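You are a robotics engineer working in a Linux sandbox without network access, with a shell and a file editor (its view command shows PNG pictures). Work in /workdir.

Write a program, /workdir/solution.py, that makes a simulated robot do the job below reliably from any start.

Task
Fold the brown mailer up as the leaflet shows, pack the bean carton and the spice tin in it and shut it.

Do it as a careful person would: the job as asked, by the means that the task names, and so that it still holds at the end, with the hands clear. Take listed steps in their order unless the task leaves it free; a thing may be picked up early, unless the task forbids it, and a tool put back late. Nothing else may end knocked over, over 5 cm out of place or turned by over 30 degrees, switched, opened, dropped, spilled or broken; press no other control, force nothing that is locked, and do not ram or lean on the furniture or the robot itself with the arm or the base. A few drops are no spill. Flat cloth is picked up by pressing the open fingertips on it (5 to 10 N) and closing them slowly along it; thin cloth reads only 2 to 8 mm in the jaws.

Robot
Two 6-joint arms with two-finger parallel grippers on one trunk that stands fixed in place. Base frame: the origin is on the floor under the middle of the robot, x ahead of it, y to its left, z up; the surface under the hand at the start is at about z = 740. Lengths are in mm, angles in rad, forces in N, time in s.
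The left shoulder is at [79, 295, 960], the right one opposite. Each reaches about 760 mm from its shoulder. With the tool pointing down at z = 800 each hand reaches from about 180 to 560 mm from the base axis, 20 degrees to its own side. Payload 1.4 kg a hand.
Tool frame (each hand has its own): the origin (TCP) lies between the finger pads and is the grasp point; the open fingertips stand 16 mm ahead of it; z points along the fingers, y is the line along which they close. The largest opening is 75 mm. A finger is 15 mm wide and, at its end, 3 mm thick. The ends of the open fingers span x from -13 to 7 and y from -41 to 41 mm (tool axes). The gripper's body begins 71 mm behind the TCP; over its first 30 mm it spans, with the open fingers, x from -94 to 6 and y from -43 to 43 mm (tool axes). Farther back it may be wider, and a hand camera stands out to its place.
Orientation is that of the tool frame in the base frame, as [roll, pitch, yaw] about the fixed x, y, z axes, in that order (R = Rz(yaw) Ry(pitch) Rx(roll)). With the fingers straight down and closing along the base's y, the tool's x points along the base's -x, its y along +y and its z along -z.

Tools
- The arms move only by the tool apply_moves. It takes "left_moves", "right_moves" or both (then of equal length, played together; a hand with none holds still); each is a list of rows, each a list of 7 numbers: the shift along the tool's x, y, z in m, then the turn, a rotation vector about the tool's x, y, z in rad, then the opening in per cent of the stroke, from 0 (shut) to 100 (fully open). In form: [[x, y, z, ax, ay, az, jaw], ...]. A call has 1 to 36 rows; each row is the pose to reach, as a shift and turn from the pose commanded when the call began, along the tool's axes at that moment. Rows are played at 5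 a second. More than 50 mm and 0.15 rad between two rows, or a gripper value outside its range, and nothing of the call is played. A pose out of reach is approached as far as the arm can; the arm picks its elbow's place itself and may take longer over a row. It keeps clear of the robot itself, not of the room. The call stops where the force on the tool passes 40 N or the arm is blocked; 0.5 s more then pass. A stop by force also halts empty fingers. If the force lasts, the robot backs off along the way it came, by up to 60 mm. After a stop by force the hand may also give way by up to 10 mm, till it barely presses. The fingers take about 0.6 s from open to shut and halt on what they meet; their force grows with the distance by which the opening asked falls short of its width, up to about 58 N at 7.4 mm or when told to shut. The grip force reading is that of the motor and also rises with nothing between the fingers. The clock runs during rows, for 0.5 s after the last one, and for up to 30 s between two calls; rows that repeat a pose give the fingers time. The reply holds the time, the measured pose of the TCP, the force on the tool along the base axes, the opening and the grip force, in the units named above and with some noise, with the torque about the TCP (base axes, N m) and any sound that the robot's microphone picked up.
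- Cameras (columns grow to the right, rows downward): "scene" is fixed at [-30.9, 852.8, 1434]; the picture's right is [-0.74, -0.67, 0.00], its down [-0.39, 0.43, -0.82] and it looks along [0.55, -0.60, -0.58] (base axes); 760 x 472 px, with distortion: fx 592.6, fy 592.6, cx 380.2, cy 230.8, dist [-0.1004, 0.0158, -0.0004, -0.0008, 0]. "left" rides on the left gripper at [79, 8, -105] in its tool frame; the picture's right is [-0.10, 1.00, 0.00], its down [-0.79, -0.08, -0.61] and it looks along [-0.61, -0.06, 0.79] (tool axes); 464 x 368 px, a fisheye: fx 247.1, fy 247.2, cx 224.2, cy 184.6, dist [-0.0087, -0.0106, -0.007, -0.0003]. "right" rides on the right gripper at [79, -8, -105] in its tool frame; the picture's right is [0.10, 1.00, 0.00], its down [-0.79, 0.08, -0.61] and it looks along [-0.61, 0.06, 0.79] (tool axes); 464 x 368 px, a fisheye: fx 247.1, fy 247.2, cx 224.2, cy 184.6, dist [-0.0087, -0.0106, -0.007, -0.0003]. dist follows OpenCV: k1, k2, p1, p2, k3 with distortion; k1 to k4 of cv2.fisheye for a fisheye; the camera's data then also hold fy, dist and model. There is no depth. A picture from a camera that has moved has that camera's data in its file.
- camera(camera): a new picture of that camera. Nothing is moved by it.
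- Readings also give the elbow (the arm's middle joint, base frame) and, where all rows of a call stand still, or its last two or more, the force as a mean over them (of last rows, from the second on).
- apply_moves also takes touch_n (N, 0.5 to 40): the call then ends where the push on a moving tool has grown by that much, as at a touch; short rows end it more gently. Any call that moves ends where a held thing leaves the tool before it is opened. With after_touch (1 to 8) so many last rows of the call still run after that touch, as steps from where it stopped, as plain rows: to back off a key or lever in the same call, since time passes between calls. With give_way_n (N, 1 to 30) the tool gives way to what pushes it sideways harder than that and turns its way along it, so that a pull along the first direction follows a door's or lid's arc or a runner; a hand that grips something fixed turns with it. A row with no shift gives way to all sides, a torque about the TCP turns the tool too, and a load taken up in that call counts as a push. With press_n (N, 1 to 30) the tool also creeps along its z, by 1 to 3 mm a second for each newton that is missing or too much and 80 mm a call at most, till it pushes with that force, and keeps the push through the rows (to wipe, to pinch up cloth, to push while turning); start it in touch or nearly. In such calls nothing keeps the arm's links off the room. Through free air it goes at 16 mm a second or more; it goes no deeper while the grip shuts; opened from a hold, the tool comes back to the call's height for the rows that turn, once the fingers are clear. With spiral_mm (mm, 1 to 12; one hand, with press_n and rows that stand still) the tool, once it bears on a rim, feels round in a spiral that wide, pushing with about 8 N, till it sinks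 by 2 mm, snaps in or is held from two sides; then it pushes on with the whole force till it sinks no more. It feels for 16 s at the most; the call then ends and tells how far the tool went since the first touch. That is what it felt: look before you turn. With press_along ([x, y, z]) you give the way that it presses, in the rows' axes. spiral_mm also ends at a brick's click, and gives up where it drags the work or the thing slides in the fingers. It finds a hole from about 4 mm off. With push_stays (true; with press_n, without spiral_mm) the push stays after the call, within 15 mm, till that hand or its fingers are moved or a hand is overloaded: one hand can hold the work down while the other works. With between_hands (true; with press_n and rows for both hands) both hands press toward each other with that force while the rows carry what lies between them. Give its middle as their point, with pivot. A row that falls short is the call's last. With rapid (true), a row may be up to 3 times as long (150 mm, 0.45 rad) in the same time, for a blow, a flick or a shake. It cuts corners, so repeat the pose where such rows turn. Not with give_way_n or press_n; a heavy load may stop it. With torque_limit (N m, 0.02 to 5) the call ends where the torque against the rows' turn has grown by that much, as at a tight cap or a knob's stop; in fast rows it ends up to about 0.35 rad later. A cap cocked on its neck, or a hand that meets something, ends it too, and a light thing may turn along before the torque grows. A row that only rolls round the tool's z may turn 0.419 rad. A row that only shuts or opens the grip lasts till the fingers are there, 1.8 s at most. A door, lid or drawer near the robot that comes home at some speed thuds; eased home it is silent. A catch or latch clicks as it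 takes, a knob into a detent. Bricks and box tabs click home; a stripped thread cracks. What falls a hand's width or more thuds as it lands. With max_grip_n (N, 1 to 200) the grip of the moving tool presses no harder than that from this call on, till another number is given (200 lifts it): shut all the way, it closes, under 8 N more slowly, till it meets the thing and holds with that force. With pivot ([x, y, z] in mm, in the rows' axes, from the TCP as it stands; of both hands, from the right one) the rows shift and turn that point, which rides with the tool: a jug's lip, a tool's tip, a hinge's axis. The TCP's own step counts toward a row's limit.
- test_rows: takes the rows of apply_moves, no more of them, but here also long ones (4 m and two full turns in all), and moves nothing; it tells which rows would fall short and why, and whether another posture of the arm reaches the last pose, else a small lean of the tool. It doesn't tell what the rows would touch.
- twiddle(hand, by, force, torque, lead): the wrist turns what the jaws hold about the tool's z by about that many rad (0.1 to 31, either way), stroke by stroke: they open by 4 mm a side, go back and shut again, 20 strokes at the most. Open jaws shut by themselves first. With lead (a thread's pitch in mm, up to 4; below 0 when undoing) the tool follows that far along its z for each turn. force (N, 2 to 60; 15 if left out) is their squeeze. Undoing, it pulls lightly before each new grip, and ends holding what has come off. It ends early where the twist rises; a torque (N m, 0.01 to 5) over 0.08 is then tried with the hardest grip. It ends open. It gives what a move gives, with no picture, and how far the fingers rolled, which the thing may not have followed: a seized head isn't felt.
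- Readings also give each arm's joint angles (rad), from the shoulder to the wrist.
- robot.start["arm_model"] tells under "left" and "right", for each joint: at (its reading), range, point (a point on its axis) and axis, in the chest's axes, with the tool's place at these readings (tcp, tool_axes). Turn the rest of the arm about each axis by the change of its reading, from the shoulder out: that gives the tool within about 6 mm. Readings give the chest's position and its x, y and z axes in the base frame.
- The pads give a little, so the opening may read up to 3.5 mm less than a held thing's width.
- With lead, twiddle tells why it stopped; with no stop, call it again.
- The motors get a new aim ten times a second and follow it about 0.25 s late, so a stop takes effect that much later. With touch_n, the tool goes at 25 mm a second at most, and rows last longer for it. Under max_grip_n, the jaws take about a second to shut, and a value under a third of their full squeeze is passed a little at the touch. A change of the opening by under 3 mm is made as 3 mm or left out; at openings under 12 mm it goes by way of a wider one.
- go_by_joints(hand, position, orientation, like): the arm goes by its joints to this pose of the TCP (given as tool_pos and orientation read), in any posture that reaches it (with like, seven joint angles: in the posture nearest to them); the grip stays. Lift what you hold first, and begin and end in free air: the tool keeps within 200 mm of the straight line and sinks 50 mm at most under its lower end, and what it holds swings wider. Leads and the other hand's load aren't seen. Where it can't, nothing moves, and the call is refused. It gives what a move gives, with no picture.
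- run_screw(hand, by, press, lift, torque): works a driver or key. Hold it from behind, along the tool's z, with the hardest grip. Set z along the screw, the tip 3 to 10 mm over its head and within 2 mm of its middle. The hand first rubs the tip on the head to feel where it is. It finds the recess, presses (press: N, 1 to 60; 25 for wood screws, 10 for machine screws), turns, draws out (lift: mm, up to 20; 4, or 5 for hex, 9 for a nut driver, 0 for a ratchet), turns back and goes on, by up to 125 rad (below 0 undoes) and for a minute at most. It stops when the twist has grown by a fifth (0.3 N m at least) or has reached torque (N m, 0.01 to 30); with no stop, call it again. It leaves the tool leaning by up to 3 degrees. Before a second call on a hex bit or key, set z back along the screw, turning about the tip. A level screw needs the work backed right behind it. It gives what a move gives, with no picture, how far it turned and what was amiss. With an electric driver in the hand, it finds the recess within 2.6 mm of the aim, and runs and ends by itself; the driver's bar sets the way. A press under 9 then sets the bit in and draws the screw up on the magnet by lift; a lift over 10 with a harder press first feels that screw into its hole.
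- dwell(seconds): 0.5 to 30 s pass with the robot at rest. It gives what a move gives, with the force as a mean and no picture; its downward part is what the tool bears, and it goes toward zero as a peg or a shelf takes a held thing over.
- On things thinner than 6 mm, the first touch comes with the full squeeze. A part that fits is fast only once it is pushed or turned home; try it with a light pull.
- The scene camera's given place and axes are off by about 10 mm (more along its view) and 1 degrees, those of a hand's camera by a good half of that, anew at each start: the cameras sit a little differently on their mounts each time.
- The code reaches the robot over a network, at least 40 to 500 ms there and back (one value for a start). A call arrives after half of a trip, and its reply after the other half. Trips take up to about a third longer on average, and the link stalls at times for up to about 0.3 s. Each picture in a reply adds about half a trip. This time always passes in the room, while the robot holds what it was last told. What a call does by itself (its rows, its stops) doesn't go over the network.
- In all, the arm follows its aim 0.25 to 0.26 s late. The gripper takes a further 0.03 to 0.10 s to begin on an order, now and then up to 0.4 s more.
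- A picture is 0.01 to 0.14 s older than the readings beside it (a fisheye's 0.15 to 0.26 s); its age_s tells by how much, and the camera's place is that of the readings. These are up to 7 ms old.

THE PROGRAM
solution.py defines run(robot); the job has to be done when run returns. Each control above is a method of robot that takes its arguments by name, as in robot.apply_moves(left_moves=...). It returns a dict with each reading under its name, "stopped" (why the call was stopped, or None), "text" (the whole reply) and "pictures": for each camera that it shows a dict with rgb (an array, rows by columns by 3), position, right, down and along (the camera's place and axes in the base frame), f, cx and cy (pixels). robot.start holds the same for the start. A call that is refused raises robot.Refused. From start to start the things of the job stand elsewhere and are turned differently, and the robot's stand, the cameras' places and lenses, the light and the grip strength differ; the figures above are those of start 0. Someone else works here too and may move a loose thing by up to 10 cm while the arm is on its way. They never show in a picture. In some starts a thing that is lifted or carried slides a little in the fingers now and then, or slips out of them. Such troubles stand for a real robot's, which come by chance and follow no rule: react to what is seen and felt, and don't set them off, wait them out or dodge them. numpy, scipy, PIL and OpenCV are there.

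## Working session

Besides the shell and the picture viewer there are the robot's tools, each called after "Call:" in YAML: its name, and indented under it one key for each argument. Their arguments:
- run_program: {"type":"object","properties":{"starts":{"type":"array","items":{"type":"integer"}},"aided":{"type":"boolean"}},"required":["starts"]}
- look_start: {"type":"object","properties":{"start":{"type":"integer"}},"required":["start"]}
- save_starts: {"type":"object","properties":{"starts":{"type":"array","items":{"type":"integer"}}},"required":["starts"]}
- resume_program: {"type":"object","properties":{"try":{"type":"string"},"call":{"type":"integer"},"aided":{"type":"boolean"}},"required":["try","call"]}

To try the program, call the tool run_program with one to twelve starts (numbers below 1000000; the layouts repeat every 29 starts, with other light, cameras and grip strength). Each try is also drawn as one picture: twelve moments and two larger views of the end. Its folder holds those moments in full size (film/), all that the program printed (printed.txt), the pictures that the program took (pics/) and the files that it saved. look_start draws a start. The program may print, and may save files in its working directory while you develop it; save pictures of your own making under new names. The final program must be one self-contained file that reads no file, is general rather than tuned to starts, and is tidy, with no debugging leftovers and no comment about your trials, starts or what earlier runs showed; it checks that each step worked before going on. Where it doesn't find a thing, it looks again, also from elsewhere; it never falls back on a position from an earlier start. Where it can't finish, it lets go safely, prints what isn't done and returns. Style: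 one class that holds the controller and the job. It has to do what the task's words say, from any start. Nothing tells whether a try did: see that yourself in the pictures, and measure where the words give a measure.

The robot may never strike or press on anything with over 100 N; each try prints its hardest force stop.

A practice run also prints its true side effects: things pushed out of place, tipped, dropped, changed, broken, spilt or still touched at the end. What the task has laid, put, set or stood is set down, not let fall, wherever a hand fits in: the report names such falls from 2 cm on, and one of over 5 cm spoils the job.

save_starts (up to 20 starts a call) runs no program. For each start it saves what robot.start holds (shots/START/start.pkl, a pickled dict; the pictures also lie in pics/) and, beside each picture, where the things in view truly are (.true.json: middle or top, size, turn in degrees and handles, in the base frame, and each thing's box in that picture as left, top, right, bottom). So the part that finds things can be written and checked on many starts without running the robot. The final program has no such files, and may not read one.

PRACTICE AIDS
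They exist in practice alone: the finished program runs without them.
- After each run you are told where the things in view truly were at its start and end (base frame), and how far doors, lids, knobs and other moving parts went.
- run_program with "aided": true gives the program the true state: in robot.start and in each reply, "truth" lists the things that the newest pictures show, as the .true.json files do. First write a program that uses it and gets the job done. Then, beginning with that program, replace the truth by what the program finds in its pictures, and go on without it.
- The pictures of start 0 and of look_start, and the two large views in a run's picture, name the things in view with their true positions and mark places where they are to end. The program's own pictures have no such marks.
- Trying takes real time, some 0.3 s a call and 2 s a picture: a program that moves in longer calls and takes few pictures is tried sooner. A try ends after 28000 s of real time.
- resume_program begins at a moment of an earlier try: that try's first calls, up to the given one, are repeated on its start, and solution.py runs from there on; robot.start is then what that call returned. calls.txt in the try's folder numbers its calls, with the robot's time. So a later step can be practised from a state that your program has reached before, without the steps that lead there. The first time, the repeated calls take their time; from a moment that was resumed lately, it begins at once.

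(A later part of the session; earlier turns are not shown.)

View /workdir/tmp/a.png

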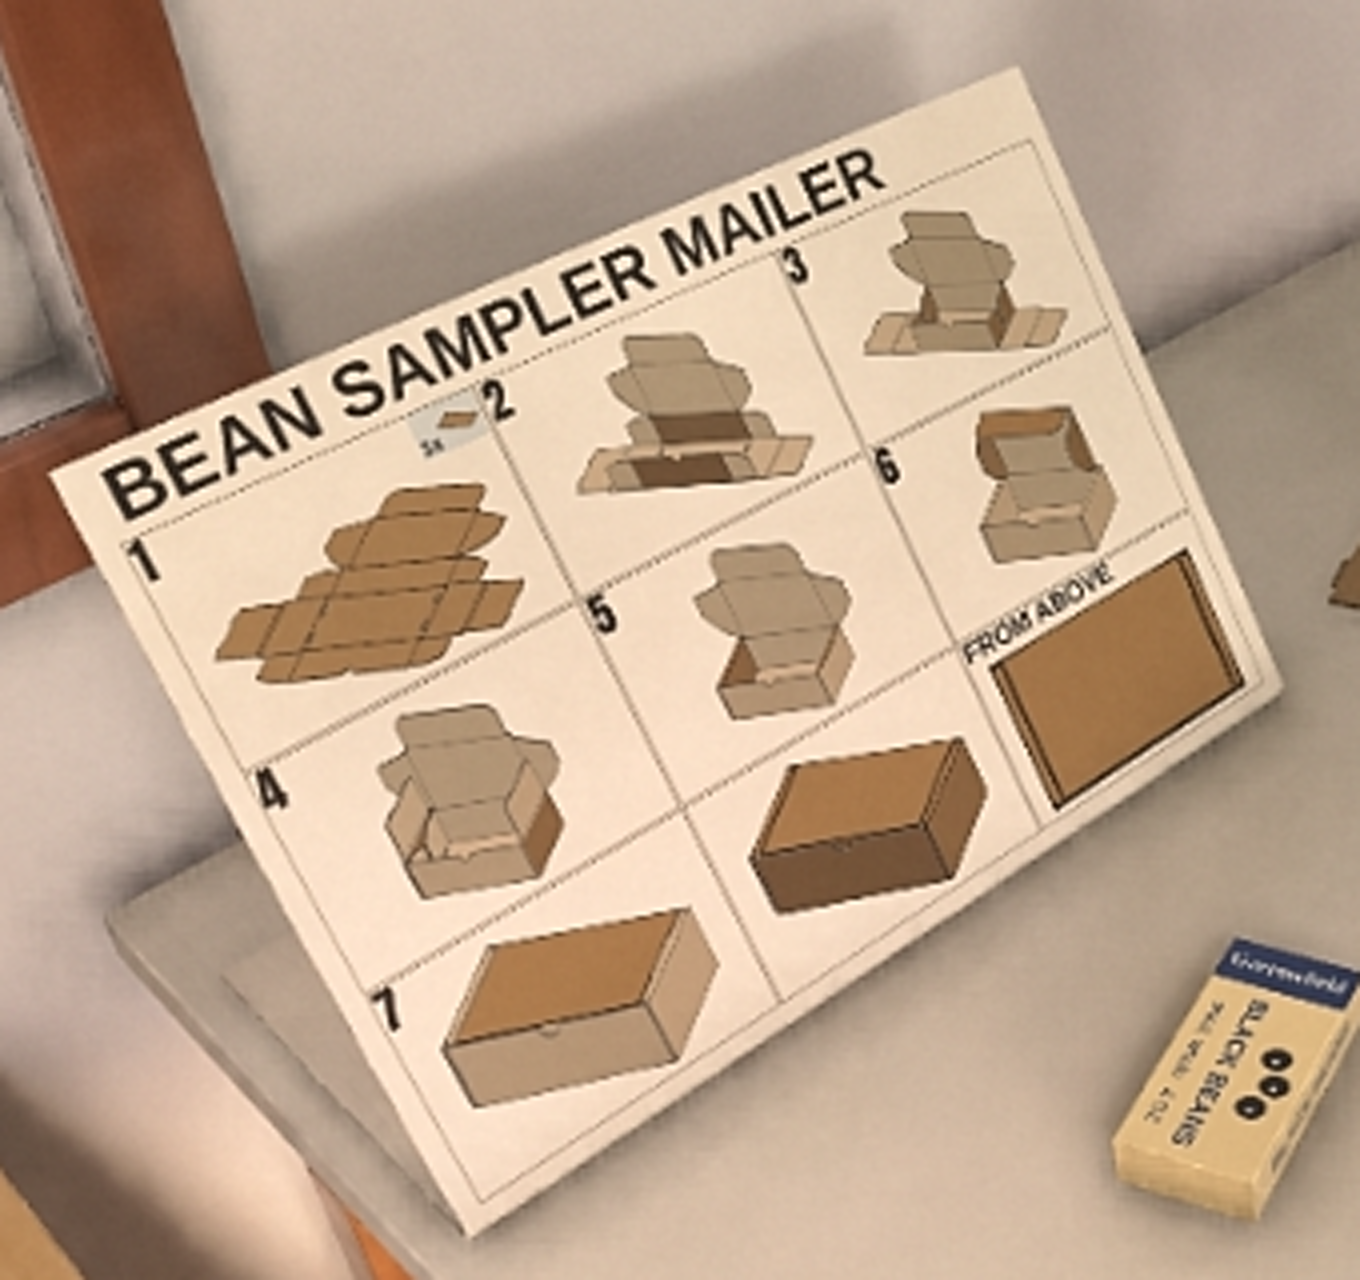

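View /workdir/tmp/b.png

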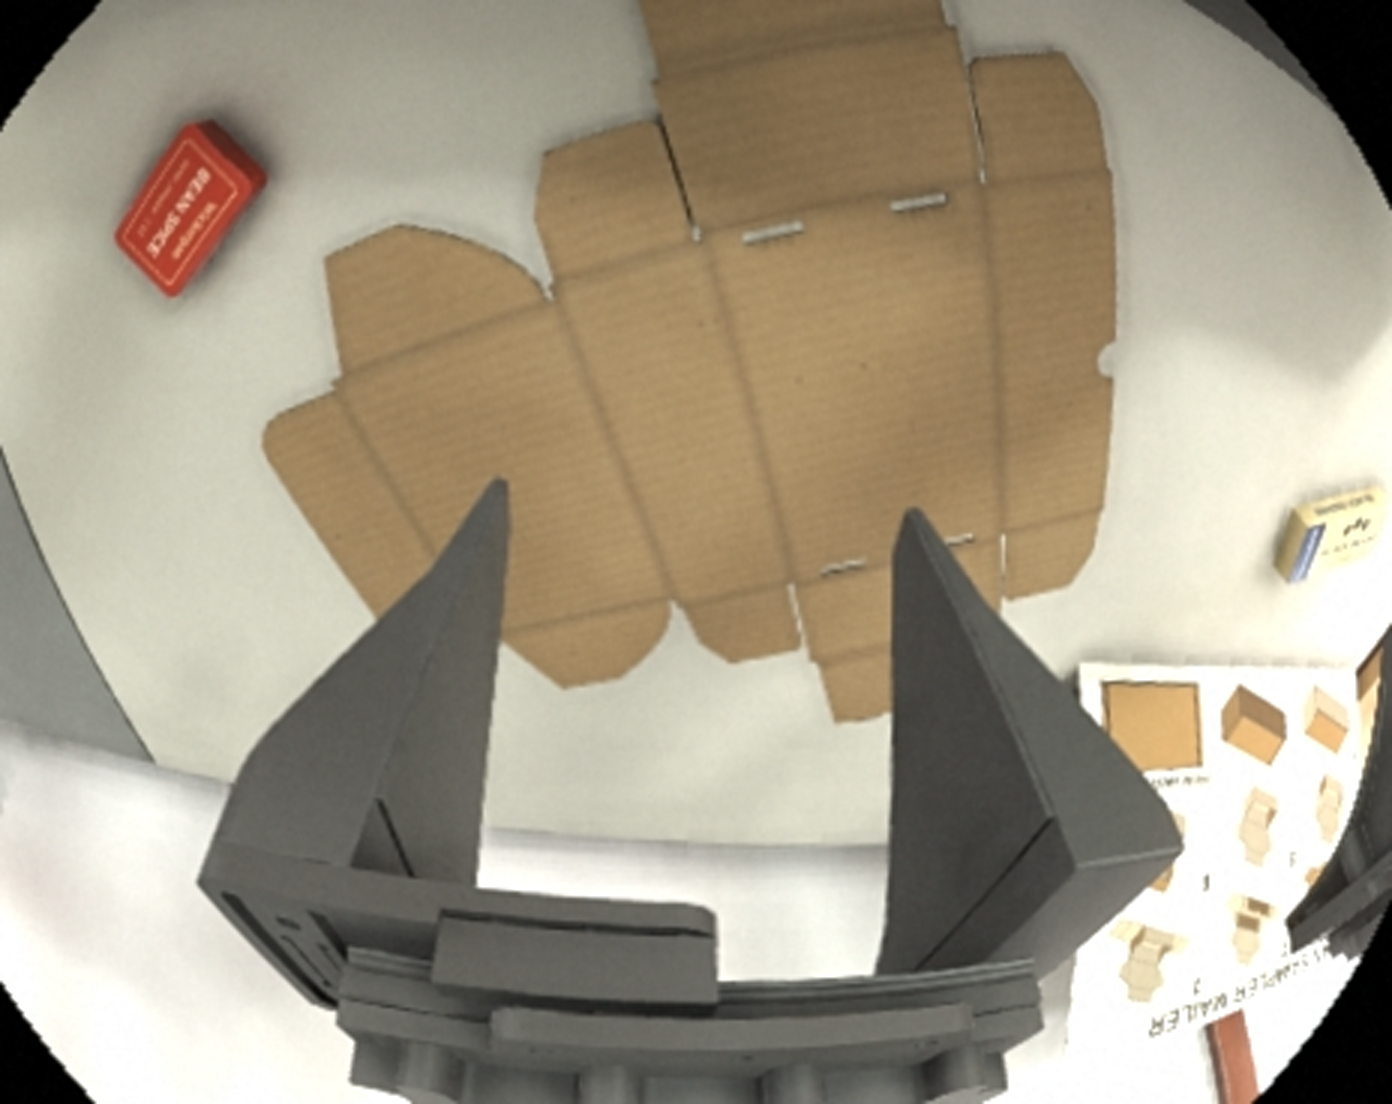

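View /workdir/tmp/c.png

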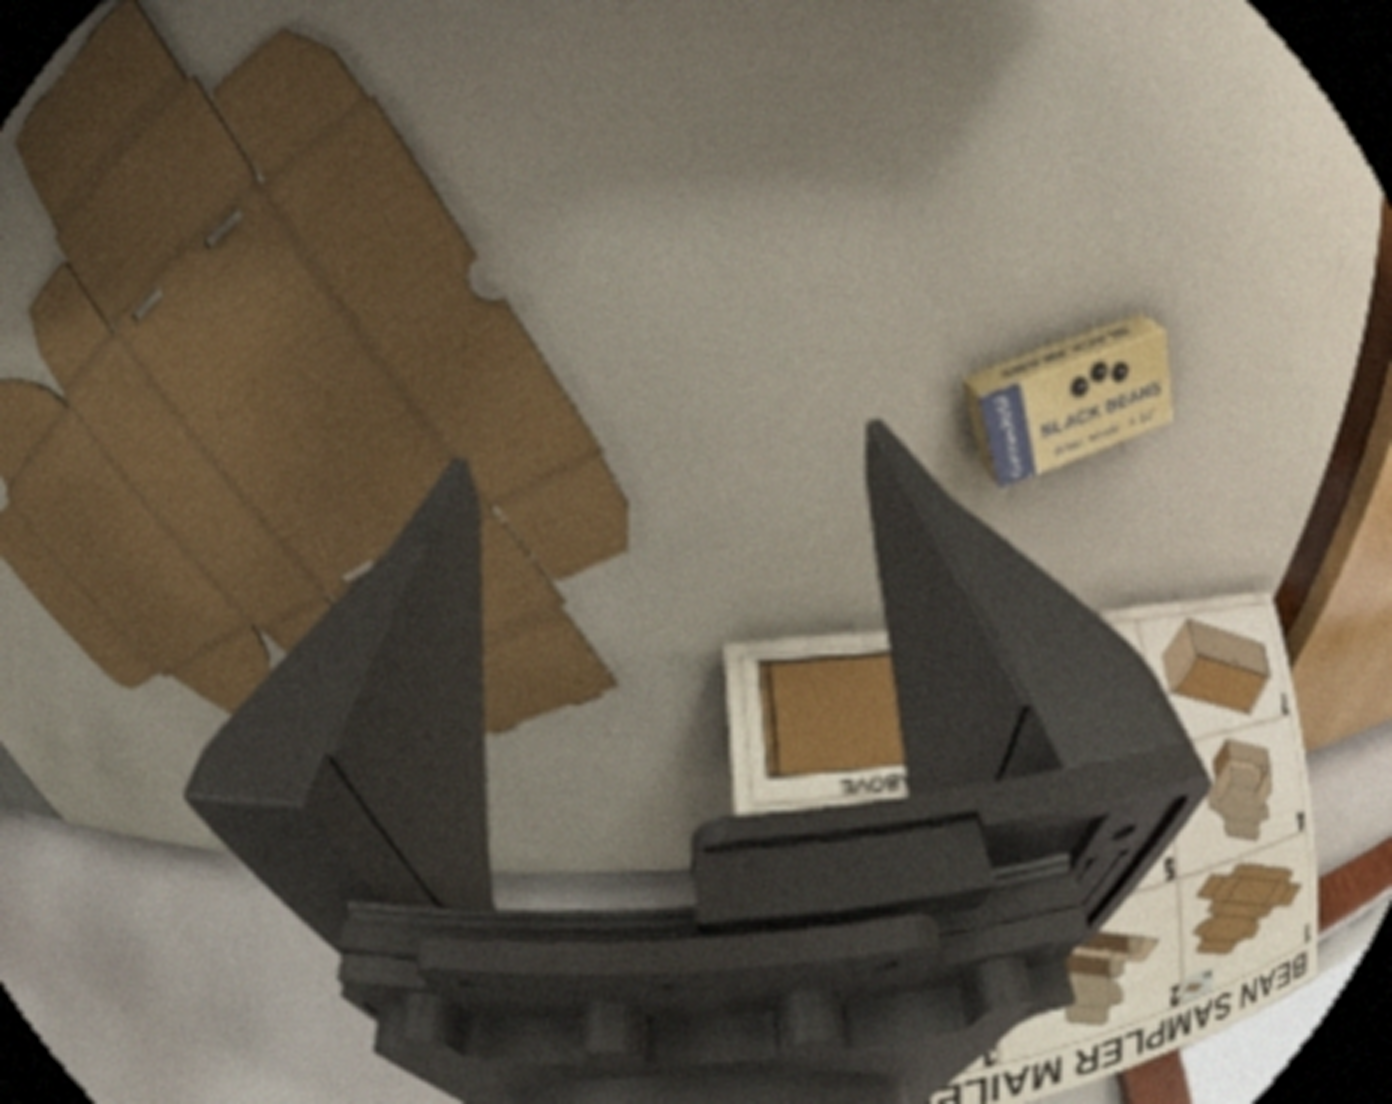

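```bash
cd /workdir; python3 -c "
import cv2, numpy as np
ims=[cv2.resize(cv2.imread(f'shots/{s}/pics/000_scene.png'),None,fx=.6,fy=.6,interpolation=cv2.INTER_AREA) for s in range(16)]
for s,i in enumerate(ims): cv2.putText(i,str(s),(5,20),0,.7,(0,0,255),2)
cv2.imwrite('tmp/a.png',np.vstack([np.hstack(ims[i*4:i*4+4]) for i in range(4)]))
"
python3 - <<'E'
import json, numpy as np
from collections import defaultdict
D=defaultdict(list)
for s in range(29):
    T={}
    for c in ['scene','left','right']:
        for t in json.load(open(f'/workdir/shots/{s}/pics/000_{c}.true.json'))['things']: T[t['name']]=t
    m=T['brown mailer']; a=np.radians(m['yaw']); R=np.array([[np.cos(a),-np.sin(a),0],[np.sin(a),np.cos(a),0],[0,0,1]])
    c=np.array(m['centre'])
    for n,t in T.items():
        if n.startswith('brown mailer '):
            for k in ['centre','pivot','top']:
                if k in t: D[n,k].append(R.T@(np.array(t[k])-c))
            if 'handles' in t: D[n,'handle'].append(R.T@(np.array(t['handles'][0])-c))
            if 'axis' in t: D[n,'axis'].append(R.T@(np.array(t['axis'])))
            if 'now' in t: D[n,'now'].append([t['now']]+t['shut_open'])
for k in sorted(D): print(k,len(D[k]),np.round(np.mean(D[k],0),1),np.round(np.std(D[k],0),1))
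E
```

```text
('brown mailer back wall', 'axis') 24 [ 1. -0.  0.] [0. 0. 0.]
('brown mailer back wall', 'centre') 24 [ 0.2 95.7  0. ] [0.6 0.4 0. ]
('brown mailer back wall', 'now') 24 [ 0. 90.  0.] [0. 0. 0.]
('brown mailer back wall', 'pivot') 24 [ 0.1 61.7  0. ] [0.5 0.4 0. ]
('brown mailer front wall', 'axis') 23 [-1.  0.  0.] [0. 0. 0.]
('brown mailer front wall', 'centre') 23 [ -0.2 -95.3   0. ] [0.7 0.4 0. ]
('brown mailer front wall', 'now') 23 [ 0. 90.  0.] [0. 0. 0.]
('brown mailer front wall', 'pivot') 23 [  0.  -61.6   0. ] [0.4 0.4 0. ]
('brown mailer inside', 'top') 29 [0.1 4.1 2. ] [0.4 0.3 0. ]
('brown mailer left back ear', 'axis') 15 [-0.  1.  0.] [0. 0. 0.]
('brown mailer left back ear', 'centre') 15 [-127.5   94.4    0. ] [0.6 0.6 0. ]
('brown mailer left back ear', 'handle') 15 [-149.4   90.5    0. ] [0.5 0.7 0. ]
('brown mailer left back ear', 'now') 15 [ 0. 90.  0.] [0. 0. 0.]
('brown mailer left back ear', 'pivot') 15 [-99.8  96.6   0. ] [0.6 0.6 0. ]
('brown mailer left front ear', 'axis') 21 [0. 1. 0.] [0. 0. 0.]
('brown mailer left front ear', 'centre') 21 [-127.7  -93.9    0. ] [0.6 0.7 0. ]
('brown mailer left front ear', 'handle') 21 [-149.6  -90.     0. ] [0.5 0.8 0. ]
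('brown mailer left front ear', 'now') 21 [ 0. 90.  0.] [0. 0. 0.]
('brown mailer left front ear', 'pivot') 21 [-100.  -96.    0.] [0.5 0.6 0. ]
('brown mailer left inner wall', 'axis') 17 [0. 1. 0.] [0. 0. 0.]
('brown mailer left inner wall', 'centre') 17 [-211.5    0.7    0. ] [0.3 0.8 0. ]
('brown mailer left inner wall', 'handle') 17 [-237.4    0.8    0. ] [0.4 0.9 0. ]
('brown mailer left inner wall', 'now') 17 [ 0. 90.  0.] [0. 0. 0.]
('brown mailer left inner wall', 'pivot') 17 [-177.9    0.7    0. ] [0.4 0.6 0. ]
('brown mailer left lid wing', 'axis') 10 [-0.  1.  0.] [0. 0. 0.]
('brown mailer left lid wing', 'centre') 10 [-117.2  190.1    0. ] [1.1 0.6 0. ]
('brown mailer left lid wing', 'handle') 10 [-142.7  202.6    0. ] [1.  0.5 0. ]
('brown mailer left lid wing', 'now') 10 [ 0. 90.  0.] [0. 0. 0.]
('brown mailer left lid wing', 'pivot') 10 [-91.6 187.9   0. ] [0.9 0.4 0. ]
('brown mailer left outer wall', 'axis') 21 [0. 1. 0.] [0. 0. 0.]
('brown mailer left outer wall', 'centre') 21 [-137.5    0.2    0. ] [0.4 0.7 0. ]
('brown mailer left outer wall', 'now') 21 [ 0. 90.  0.] [0. 0. 0.]
('brown mailer left outer wall', 'pivot') 21 [-103.3    0.3    0. ] [0.4 0.6 0. ]
('brown mailer left wall top', 'axis') 19 [0. 1. 0.] [0. 0. 0.]
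('brown mailer left wall top', 'centre') 19 [-174.8    0.4    0. ] [0.3 0.8 0. ]
('brown mailer left wall top', 'now') 19 [ 0. 90.  0.] [0. 0. 0.]
('brown mailer left wall top', 'pivot') 19 [-171.2    0.4    0. ] [0.3 0.8 0. ]
('brown mailer lid', 'axis') 15 [ 1. -0.  0.] [0. 0. 0.]
('brown mailer lid', 'centre') 15 [  0.2 189.5   0. ] [1.2 0.4 0. ]
('brown mailer lid', 'now') 15 [ 0. 90.  0.] [0. 0. 0.]
('brown mailer lid', 'pivot') 15 [ -0.  129.6   0. ] [0.9 0.3 0. ]
('brown mailer right back ear', 'axis') 23 [-0. -1.  0.] [0. 0. 0.]
('brown mailer right back ear', 'centre') 23 [127.5  94.1   0. ] [0.7 0.9 0. ]
('brown mailer right back ear', 'handle') 23 [149.5  90.3   0. ] [0.7 0.8 0. ]
('brown mailer right back ear', 'now') 23 [ 0. 90.  0.] [0. 0. 0.]
('brown mailer right back ear', 'pivot') 23 [100.1  96.3   0. ] [0.6 0.6 0. ]
('brown mailer right front ear', 'axis') 26 [-0. -1.  0.] [0. 0. 0.]
('brown mailer right front ear', 'centre') 26 [127.3 -94.3   0. ] [0.7 0.8 0. ]
('brown mailer right front ear', 'handle') 26 [149.3 -90.4   0. ] [0.6 0.9 0. ]
('brown mailer right front ear', 'now') 26 [ 0. 90.  0.] [0. 0. 0.]
('brown mailer right front ear', 'pivot') 26 [ 99.7 -96.4   0. ] [0.6 0.7 0. ]
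('brown mailer right inner wall', 'axis') 25 [-0. -1.  0.] [0. 0. 0.]
('brown mailer right inner wall', 'centre') 25 [ 2.115e+02 -1.000e-01  0.000e+00] [0.4 1.3 0. ]
('brown mailer right inner wall', 'handle') 25 [ 2.373e+02 -2.000e-01  0.000e+00] [0.4 1.4 0. ]
('brown mailer right inner wall', 'now') 25 [ 0. 90.  0.] [0. 0. 0.]
('brown mailer right inner wall', 'pivot') 25 [ 1.781e+02 -1.000e-01  0.000e+00] [0.4 1.1 0. ]
('brown mailer right lid wing', 'axis') 19 [-0. -1.  0.] [0. 0. 0.]
('brown mailer right lid wing', 'centre') 19 [117.6 190.    0. ] [1.  0.7 0. ]
('brown mailer right lid wing', 'handle') 19 [143.  202.3   0. ] [1.2 0.9 0. ]
('brown mailer right lid wing', 'now') 19 [ 0. 90.  0.] [0. 0. 0.]
('brown mailer right lid wing', 'pivot') 19 [ 92.1 187.7   0. ] [1.1 0.6 0. ]
('brown mailer right outer wall', 'axis') 28 [-0. -1.  0.] [0. 0. 0.]
('brown mailer right outer wall', 'centre') 28 [137.6  -0.    0. ] [0.4 0.9 0. ]
('brown mailer right outer wall', 'now') 28 [ 0. 90.  0.] [0. 0. 0.]
('brown mailer right outer wall', 'pivot') 28 [103.3  -0.    0. ] [0.5 0.6 0. ]
('brown mailer right wall top', 'axis') 25 [-0. -1.  0.] [0. 0. 0.]
('brown mailer right wall top', 'centre') 25 [ 1.75e+02 -1.00e-01  0.00e+00] [0.4 1.1 0. ]
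('brown mailer right wall top', 'now') 25 [ 0. 90.  0.] [0. 0. 0.]
('brown mailer right wall top', 'pivot') 25 [171.3  -0.2   0. ] [0.4 1.  0. ]
('brown mailer tuck flap', 'axis') 9 [1. 0. 0.] [0. 0. 0.]
('brown mailer tuck flap', 'centre') 9 [ -0.3 280.    0. ] [1.9 0.3 0. ]
('brown mailer tuck flap', 'handle') 9 [-3.000e-01  3.024e+02  0.000e+00] [1.7 0.4 0. ]
('brown mailer tuck flap', 'now') 9 [ 0. 90.  0.] [0. 0. 0.]
('brown mailer tuck flap', 'pivot') 9 [-1.000e-01  2.493e+02  0.000e+00] [1.5 0.4 0. ]
```

View /workdir/tmp/a.png

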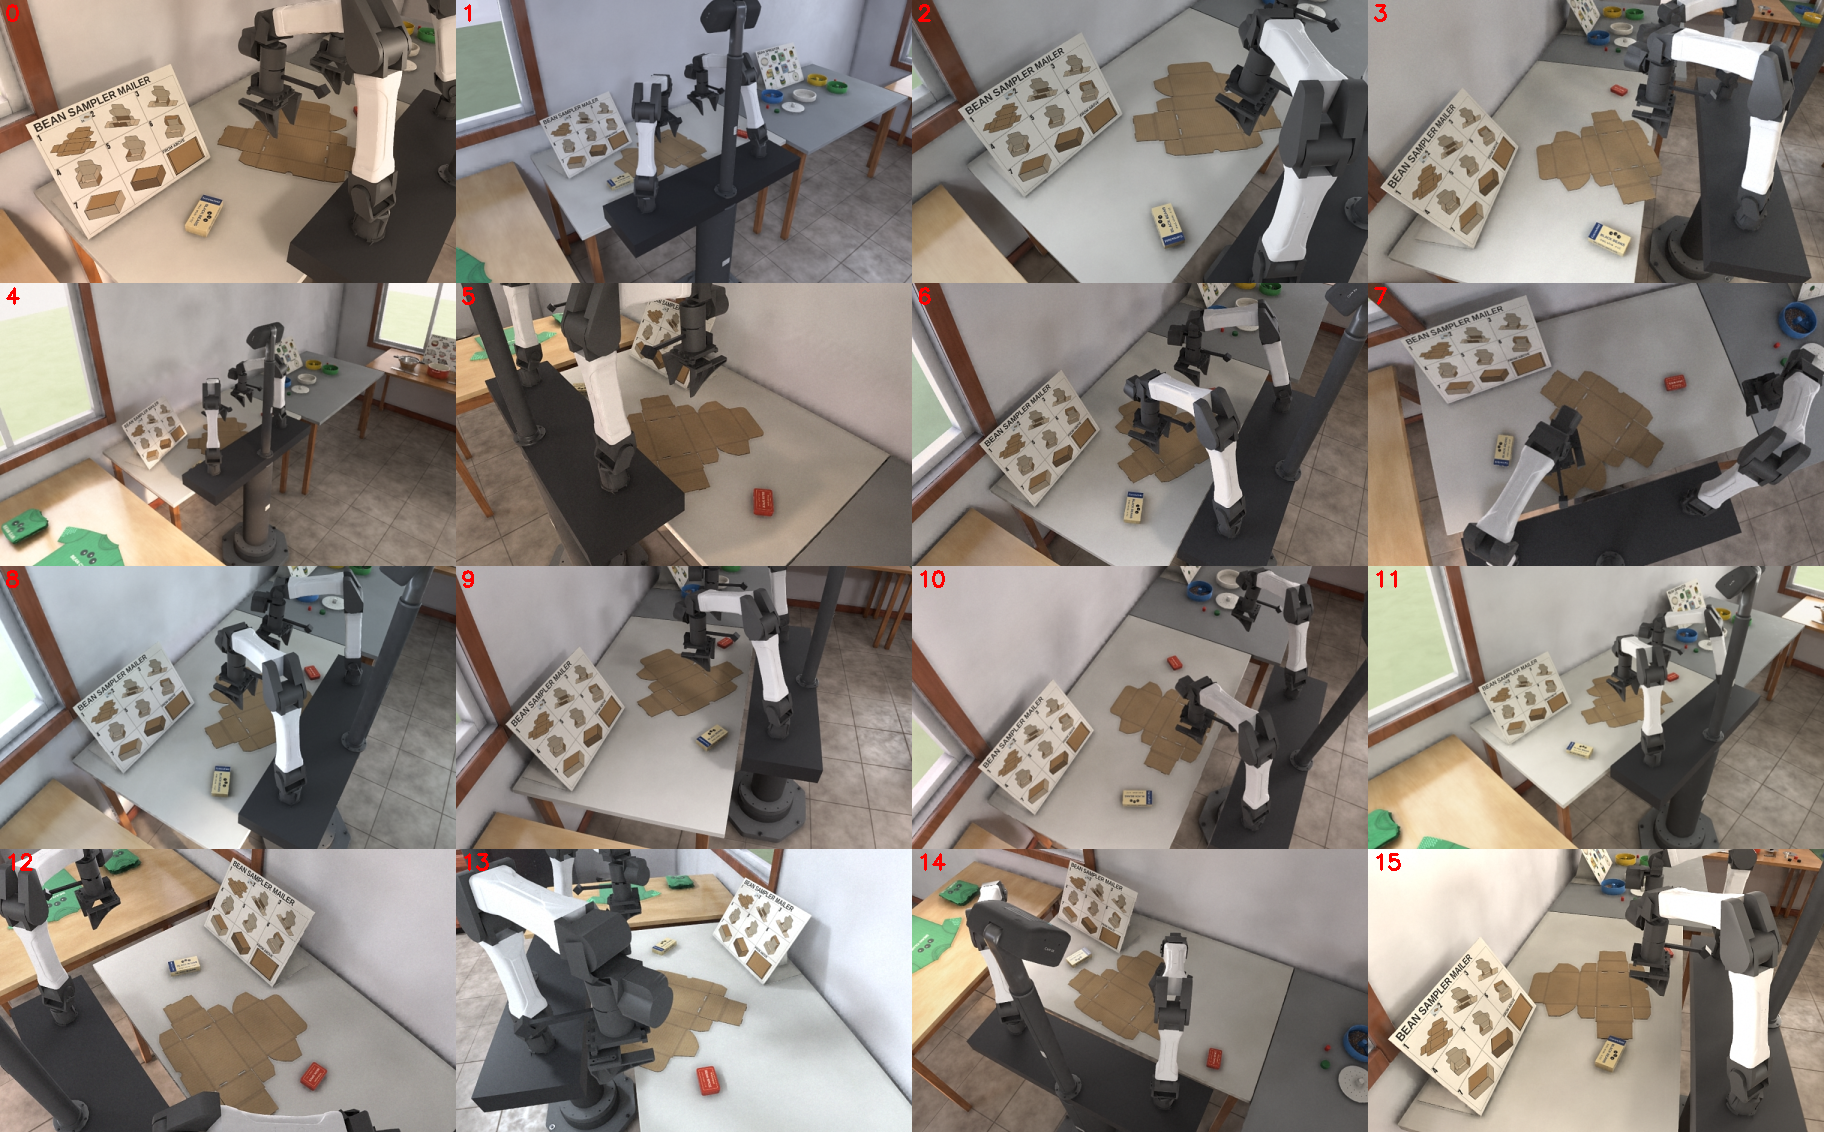

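```bash
cd /workdir; cat > solution.py <<'E'
import time, numpy as np
def run(robot):
    t=time.time()
    print([k for k in dir(robot) if not k.startswith('_')])
    r=robot.apply_moves(left_moves=[[0,0,0.02*i,0,0,0,0] for i in range(1,4)])
    print(time.time()-t, r.keys(), r['text'], r['pictures'].keys()); t=time.time()
    print(r['truth'])
    r=robot.apply_moves(right_moves=[[0,0,0.02*i,0,0,0,0] for i in range(1,4)])
    print(time.time()-t, r['text'], r['pictures'].keys()); t=time.time()
    r=robot.dwell(seconds=0.5)
    print(time.time()-t, r['text'], r['pictures'].keys(), len(r.get('truth',[]))); t=time.time()
    r=robot.test_rows(left_moves=[[0,0,0.1,0,0,0,0],[-0.5,0,0.1,0,0,0,0]])
    print(time.time()-t, r); t=time.time()
    r=robot.camera(camera='left')
    print(time.time()-t, r['text'], r.keys(), r['pictures'].keys()); t=time.time()
    r=robot.go_by_joints(hand='left',position=[400,100,850],orientation=[3.1416,0,3.1416])
    print(time.time()-t, r['text'], r['pictures'].keys()); t=time.time()
    r=robot.apply_moves(left_moves=[[0,0,0.02*i,0,0,0,0] for i in range(1,8)],touch_n=6)
    print(time.time()-t, r['text'], r['stopped'], r['pictures'].keys()); t=time.time()
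    r=robot.camera(camera='right')
    r=robot.camera(camera='scene')
E
```

```text
(no output)
```

Call:
run_program:
  starts: [12]
  aided: true

```text
start 12: the program ran to its end; ended at 13 s after 9 calls; force stops 0; side effects: none; picture: runs/003_start12/film.png
truly, at the start (base frame, mm): brown mailer middle [376.0, -12.0, 741.0], turned -94.0 degrees; bean carton middle [499.0, 350.0, 751.0], turned -21.0 degrees; brown mailer inside top [380.0, -13.0, 743.0], turned -94.0 degrees; spice tin middle [559.0, -252.0, 749.0], turned -167.0 degrees; brown mailer right inner wall middle [361.0, -223.0, 741.0], turned to 0.0 degrees (shut 90.0, open 0.0); brown mailer right wall top middle [364.0, -187.0, 741.0], turned to 0.0 degrees (shut 90.0, open 0.0); brown mailer right outer wall middle [367.0, -149.0, 741.0], turned to 0.0 degrees (shut 90.0, open 0.0); brown mailer right front ear middle [273.0, -133.0, 741.0], turned to -0.0 degrees (shut 90.0, open 0.0); brown mailer left inner wall middle [391.0, 199.0, 741.0], turned to 0.0 degrees (shut 90.0, open 0.0); brown mailer right back ear middle [461.0, -146.0, 741.0], turned to 0.0 degrees (shut 90.0, open 0.0); brown mailer left wall top middle [388.0, 162.0, 741.0], turned to 0.0 degrees (shut 90.0, open 0.0); brown mailer left front ear middle [291.0, 122.0, 741.0], turned to -0.0 degrees (shut 90.0, open 0.0)
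truly, at the end (base frame, mm): brown mailer middle [376.0, -12.0, 742.0], turned -94.0 degrees; bean carton middle [499.0, 350.0, 751.0], turned -21.0 degrees; brown mailer inside top [380.0, -13.0, 743.0], turned -94.0 degrees; spice tin middle [559.0, -252.0, 749.0], turned -167.0 degrees; brown mailer left outer wall middle [386.0, 125.0, 742.0], turned to -0.0 degrees (shut 90.0, open 0.0); brown mailer left wall top middle [388.0, 162.0, 742.0], turned to 0.0 degrees (shut 90.0, open 0.0); brown mailer left back ear middle [479.0, 108.0, 742.0], turned to 0.0 degrees (shut 90.0, open 0.0); brown mailer left inner wall middle [391.0, 199.0, 742.0], turned to 0.0 degrees (shut 90.0, open 0.0); brown mailer left front ear middle [291.0, 122.0, 742.0], turned to 0.0 degrees (shut 90.0, open 0.0); brown mailer back wall middle [472.0, -19.0, 742.0], turned to -0.0 degrees (shut 90.0, open 0.0); brown mailer front wall middle [281.0, -6.0, 742.0], turned to 0.0 degrees (shut 90.0, open 0.0); brown mailer left lid wing middle [574.0, 92.0, 742.0], turned to 0.0 degrees (shut 90.0, open 0.0); brown mailer lid middle [565.0, -26.0, 741.0], turned to 0.0 degrees (shut 90.0, open 0.0); brown mailer right outer wall middle [367.0, -149.0, 742.0], turned to 0.0 degrees (shut 90.0, open 0.0); brown mailer right back ear middle [461.0, -146.0, 742.0], turned to 0.0 degrees (shut 90.0, open 0.0); brown mailer right front ear middle [273.0, -133.0, 742.0], turned to 0.0 degrees (shut 90.0, open 0.0)
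truly, parts that move: brown mailer right inner wall turns from 90 (shut) to 0 (open) degrees: 0 at the start, 0 to 0 on the way, 0 at the end; brown mailer right wall top turns from 90 (shut) to 0 (open) degrees: 0 at the start, 0 to 0 on the way, 0 at the end; brown mailer right outer wall turns from 90 (shut) to 0 (open) degrees: 0 at the start, 0 to 0 on the way, 0 at the end; brown mailer right front ear turns from 90 (shut) to 0 (open) degrees: -0 at the start, -0 to -0 on the way, 0 at the end; brown mailer left inner wall turns from 90 (shut) to 0 (open) degrees: 0 at the start, 0 to 0 on the way, 0 at the end; brown mailer right back ear turns from 90 (shut) to 0 (open) degrees: 0 at the start, 0 to 0 on the way, 0 at the end; brown mailer left wall top turns from 90 (shut) to 0 (open) degrees: 0 at the start, 0 to 0 on the way, 0 at the end; brown mailer left front ear turns from 90 (shut) to 0 (open) degrees: -0 at the start, -0 to -0 on the way, 0 at the end
es': 'turns', 'axis': [-1.0, 0.07, 0.0], 'pivot': [465.0, -119.0, 741.0], 'now': 0.0, 'shut_open': [90.0, 0.0]}, {'name': 'brown mailer left front ear', 'centre': [291.0, 122.0, 741.0], 'handles': [[297.0, 143.0, 741.0]], 'moves': 'turns', 'axis': [1.0, -0.07, 0.0], 'pivot': [287.0, 94.0, 741.0], 'now': -0.0, 'shut_open': [90.0, 0.0]}, {'name': 'brown mailer left outer wall', 'centre': [386.0, 125.0, 741.0], 'moves': 'turns', 'axis': [1.0, -0.07, 0.0], 'pivot': [383.0, 91.0, 741.0], 'now': 0.0, 'shut_open': [90.0, 0.0]}], 'pictures': {}}
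0.6790933609008789 taken dict_keys(['stopped', 'text', 'taken', 'truth', 'pictures']) dict_keys(['left'])
0.9999110698699951 t: 6.8
left_tool_pos: [397.9, 101.1, 851.1]
left_orientation: [-3.14, -0.007, 3.11]
left_wrist_force: [-3.0, 0.8, 0.8]
left_torque: [0.02, 0.05, -0.02]
left_finger_gap: 0.0
left_grip_force: 41.1
left_joint angles: [0.48, 0.7, 0.0, 1.395, 1.051, 1.566, 0.449]
left_elbow: [229.1, 211.9, 1162.0]
right_tool_pos: [263.7, -459.5, 895.0]
right_orientation: [-3.14, -0.012, 3.133]
right_wrist_force: [-1.1, 0.1, 1.1]
right_torque: [0.01, 0.03, -0.03]
right_finger_gap: 0.0
right_grip_force: 38.3
right_joint angles: [-0.567, 0.152, 0.0, 2.009, 0.99, 1.58, -0.559]
right_elbow: [110.1, -332.2, 1221.1]
chest position: [-0.1, -0.1, 959.8]
chest axes: [[1.0, -0.0001, 0.0], [0.0001, 1.0, 0.0], [0.0, 0.0, 1.0]] dict_keys([])
3.0271661281585693 t: 11.9
left_tool_pos: [400.2, 99.0, 760.1]
left_orientation: [-3.14, -0.007, 3.138]
left_wrist_force: [-2.8, 0.7, 0.0]
left_torque: [-0.02, -0.04, 0.0]
left_finger_gap: 0.0
left_grip_force: 41.3
left_joint angles: [0.48, 0.86, 0.0, 1.503, 0.785, 1.566, 0.476]
left_elbow: [255.1, 197.9, 1132.1]
right_tool_pos: [263.7, -459.0, 895.0]
right_orientation: [-3.14, -0.012, 3.134]
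right_wrist_force: [0.9, -0.5, 1.2]
right_torque: [0.0, 0.03, -0.01]
right_finger_gap: 0.0
right_grip_force: 37.5
right_joint angles: [-0.567, 0.152, 0.0, 2.009, 0.991, 1.58, -0.559]
right_elbow: [110.1, -332.2, 1221.1]
left joints allow a turn about the tool's z of: [2.618, -1.571]
chest position: [-0.1, 0.0, 959.8]
chest axes: [[1.0, 0.0, 0.0], [0.0, 1.0, 0.0], [0.0, 0.0, 1.0]]
stopped in row 6 (left hand): the force on the tool changed by as much as was asked; the commanded pose now lies on the row's line, as far along as the tool got stopped in row 6 (left hand): the force on the tool changed by as much as was asked; the commanded pose now lies on the row's line, as far along as the tool got dict_keys([])
```

```bash
cd /workdir; ls -R runs/003_start12 | head -40; cut -c1-300 runs/003_start12/printed.txt | head -120; cat runs/003_start12/calls.txt | cut -c1-300; python3 -c "
import pkgutil; print([m.name for m in pkgutil.iter_modules() if 'site-packages' in str(m.module_finder) or 'dist-packages' in str(m.module_finder)])"; which gcc g++ cc
```

```text
runs/003_start12:
calls.txt
film
film.png
pics
printed.txt
solution.py

runs/003_start12/film:
00_0s.png
01_0s.png
02_7s.png
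03_7s.png
04_7s.png
05_12s.png
06_12s.png
07_13s.png
08_13s.png
09_13s.png
10_13s.png
11_13s.png

runs/003_start12/pics:
000_left.json
000_left.png
000_right.json
000_right.png
000_scene.json
000_scene.png
005_left.json
005_left.png
010_right.json
010_right.png
011_scene.json
011_scene.png
['Refused', 'start']
0.6444377899169922 dict_keys(['stopped', 'text', 't', 'left_tool_pos', 'left_orientation', 'left_wrist_force', 'left_torque', 'left_finger_gap', 'left_grip_force', 'left_joint angles', 'left_elbow', 'right_tool_pos', 'right_orientation', 'right_wrist_force', 'right_torque', 'right_finger_gap', 'righ
left_tool_pos: [251.8, 465.1, 963.4]
left_orientation: [-3.134, -0.023, -3.136]
left_wrist_force: [1.5, 0.9, 1.0]
left_torque: [-0.06, -0.01, 0.0]
left_finger_gap: 0.0
left_grip_force: 41.7
left_joint angles: [-0.607, 0.084, 0.0, 1.81, 1.271, 1.578, -0.6]
left_elbow: [95.0, 324.0, 1222.9]
right_tool_pos: [265.1, -458.9, 952.3]
right_orientation: [-3.14, -0.012, 3.133]
right_wrist_force: [0.2, 0.5, 0.1]
right_torque: [0.0, 0.01, -0.02]
right_finger_gap: 74.9
right_grip_force: 0.2
right_joint angles: [-0.564, 0.105, 0.0, 1.827, 1.218, 1.578, -0.557]
right_elbow: [100.0, -325.0, 1223.2]
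left joints allow a turn about the tool's z of: [1.396, -2.793]
chest position: [-0.1, 0.0, 959.8]
chest axes: [[1.0, 0.0, 0.0], [0.0, 1.0, 0.0], [0.0, 0.0, 1.0]] dict_keys([])
[{'name': 'brown mailer', 'centre': [376.0, -12.0, 741.0], 'size': [206.0, 123.0, 3.0], 'yaw': -94.0, 'tilt': 0, 'foot_top_z': [740.0, 743.0]}, {'name': 'bean carton', 'centre': [499.0, 350.0, 751.0], 'size': [110.0, 55.0, 23.0], 'yaw': -21.0, 'tilt': 0, 'foot_top_z': [740.0, 763.0]}, {'name': 'brow
0.690241813659668 t: 2.8
left_tool_pos: [254.8, 466.8, 961.6]
left_orientation: [3.14, -0.01, -3.137]
left_wrist_force: [2.4, 1.2, 0.9]
left_torque: [0.01, 0.06, 0.02]
left_finger_gap: 0.0
left_grip_force: 41.1
left_joint angles: [-0.606, 0.084, 0.0, 1.813, 1.251, 1.578, -0.6]
left_elbow: [94.0, 324.1, 1223.0]
right_tool_pos: [260.8, -457.1, 896.5]
right_orientation: [3.134, -0.025, 3.135]
right_wrist_force: [-0.3, 0.1, 0.9]
right_torque: [0.02, 0.08, 0.03]
right_finger_gap: 0.0
right_grip_force: 38.0
right_joint angles: [-0.567, 0.15, 0.0, 2.007, 1.009, 1.58, -0.559]
right_elbow: [110.1, -332.2, 1221.1]
right joints allow a turn about the tool's z of: [2.793, -1.396]
chest position: [-0.1, 0.0, 959.8]
chest axes: [[1.0, 0.0, 0.0], [0.0, 1.0, 0.0], [0.0, 0.0, 1.0]] dict_keys([])
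0.6059184074401855 t: 4.2
left_tool_pos: [254.8, 466.8, 961.6]
left_orientation: [3.14, -0.01, -3.137]
left_wrist_force: [1.4, 2.0, 0.1]
left_mean force: [1.68, 1.45, 0.63]
left_torque: [0.01, 0.02, -0.05]
left_finger_gap: 0.0
left_grip_force: 40.7
left_joint angles: [-0.606, 0.084, 0.0, 1.815, 1.251, 1.578, -0.6]
left_elbow: [94.0, 324.1, 1223.0]
right_tool_pos: [263.8, -459.1, 895.2]
right_orientation: [-3.14, -0.012, 3.133]
right_wrist_force: [-0.4, -0.2, 1.5]
right_mean force: [-0.2, -0.11, 1.13]
right_torque: [0.0, 0.0, -0.03]
right_finger_gap: 0.0
right_grip_force: 38.3
right_joint angles: [-0.567, 0.152, 0.0, 2.009, 0.991, 1.58, -0.559]
right_elbow: [110.1, -332.2, 1221.1]
chest position: [-0.1, 0.0, 959.8]
chest axes: [[1.0, 0.0, 0.0], [0.0, 1.0, 0.0], [0.0, 0.0, 1.0]] dict_keys([]) 13
0.24304938316345215 {'stopped': None, 'text': 'left hand would fall short: row 2 (row 2: joint 4 at its end (1 is at the shoulder); short by 253.0 mm and 0.0 rad; no clear posture reaches the last pose from here)', 'left hand would fall short': 'row 2 (row 2: joint 4 at its end (1 is at the shoulder
0.6790933609008789 taken dict_keys(['stopped', 'text', 'taken', 'truth', 'pictures']) dict_keys(['left'])
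0.9999110698699951 t: 6.8
left_tool_pos: [397.9, 101.1, 851.1]
left_orientation: [-3.14, -0.007, 3.11]
left_wrist_force: [-3.0, 0.8, 0.8]
left_torque: [0.02, 0.05, -0.02]
left_finger_gap: 0.0
left_grip_force: 41.1
left_joint angles: [0.48, 0.7, 0.0, 1.395, 1.051, 1.566, 0.449]
left_elbow: [229.1, 211.9, 1162.0]
right_tool_pos: [263.7, -459.5, 895.0]
right_orientation: [-3.14, -0.012, 3.133]
right_wrist_force: [-1.1, 0.1, 1.1]
right_torque: [0.01, 0.03, -0.03]
right_finger_gap: 0.0
right_grip_force: 38.3
right_joint angles: [-0.567, 0.152, 0.0, 2.009, 0.99, 1.58, -0.559]
right_elbow: [110.1, -332.2, 1221.1]
chest position: [-0.1, -0.1, 959.8]
chest axes: [[1.0, -0.0001, 0.0], [0.0001, 1.0, 0.0], [0.0, 0.0, 1.0]] dict_keys([])
3.0271661281585693 t: 11.9
left_tool_pos: [400.2, 99.0, 760.1]
left_orientation: [-3.14, -0.007, 3.138]
left_wrist_force: [-2.8, 0.7, 0.0]
left_torque: [-0.02, -0.04, 0.0]
left_finger_gap: 0.0
left_grip_force: 41.3
left_joint angles: [0.48, 0.86, 0.0, 1.503, 0.785, 1.566, 0.476]
left_elbow: [255.1, 197.9, 1132.1]
right_tool_pos: [263.7, -459.0, 895.0]
right_orientation: [-3.14, -0.012, 3.134]
right_wrist_force: [0.9, -0.5, 1.2]
right_torque: [0.0, 0.03, -0.01]
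right_finger_gap: 0.0
right_grip_force: 37.5
right_joint angles: [-0.567, 0.152, 0.0, 2.009, 0.991, 1.58, -0.559]
right_elbow: [110.1, -332.2, 1221.1]
left joints allow a turn about the tool's z of: [2.618, -1.571]
chest position: [-0.1, 0.0, 959.8]
chest axes: [[1.0, 0.0, 0.0], [0.0, 1.0, 0.0], [0.0, 0.0, 1.0]]
stopped in row 6 (left hand): the force on the tool changed by as much as was asked; the commanded pose now lies on the row's line, as far along as the tool got stopped in row 6 (left hand): the force on the tool changed by as much as was asked; the commanded pose now lies on the row's line, as far 
1 1.3 s apply_moves
2 2.8 s apply_moves
3 4.2 s dwell
4 4.5 s test_rows
5 4.9 s camera
6 6.8 s go_by_joints
7 11.9 s apply_moves
8 12.3 s camera
9 12.8 s camera
['OpenGL', 'PIL', 'absl', 'etils', 'fsspec', 'glfw', 'importlib_resources', 'mujoco', 'numpy', 'scipy', 'typing_extensions', 'zipp']which: no gcc in (/usr/local/sbin:/usr/local/bin:/usr/sbin:/usr/bin:/sbin:/bin)
which: no g++ in (/usr/local/sbin:/usr/local/bin:/usr/sbin:/usr/bin:/sbin:/bin)
which: no cc in (/usr/local/sbin:/usr/local/bin:/usr/sbin:/usr/bin:/sbin:/bin)
```

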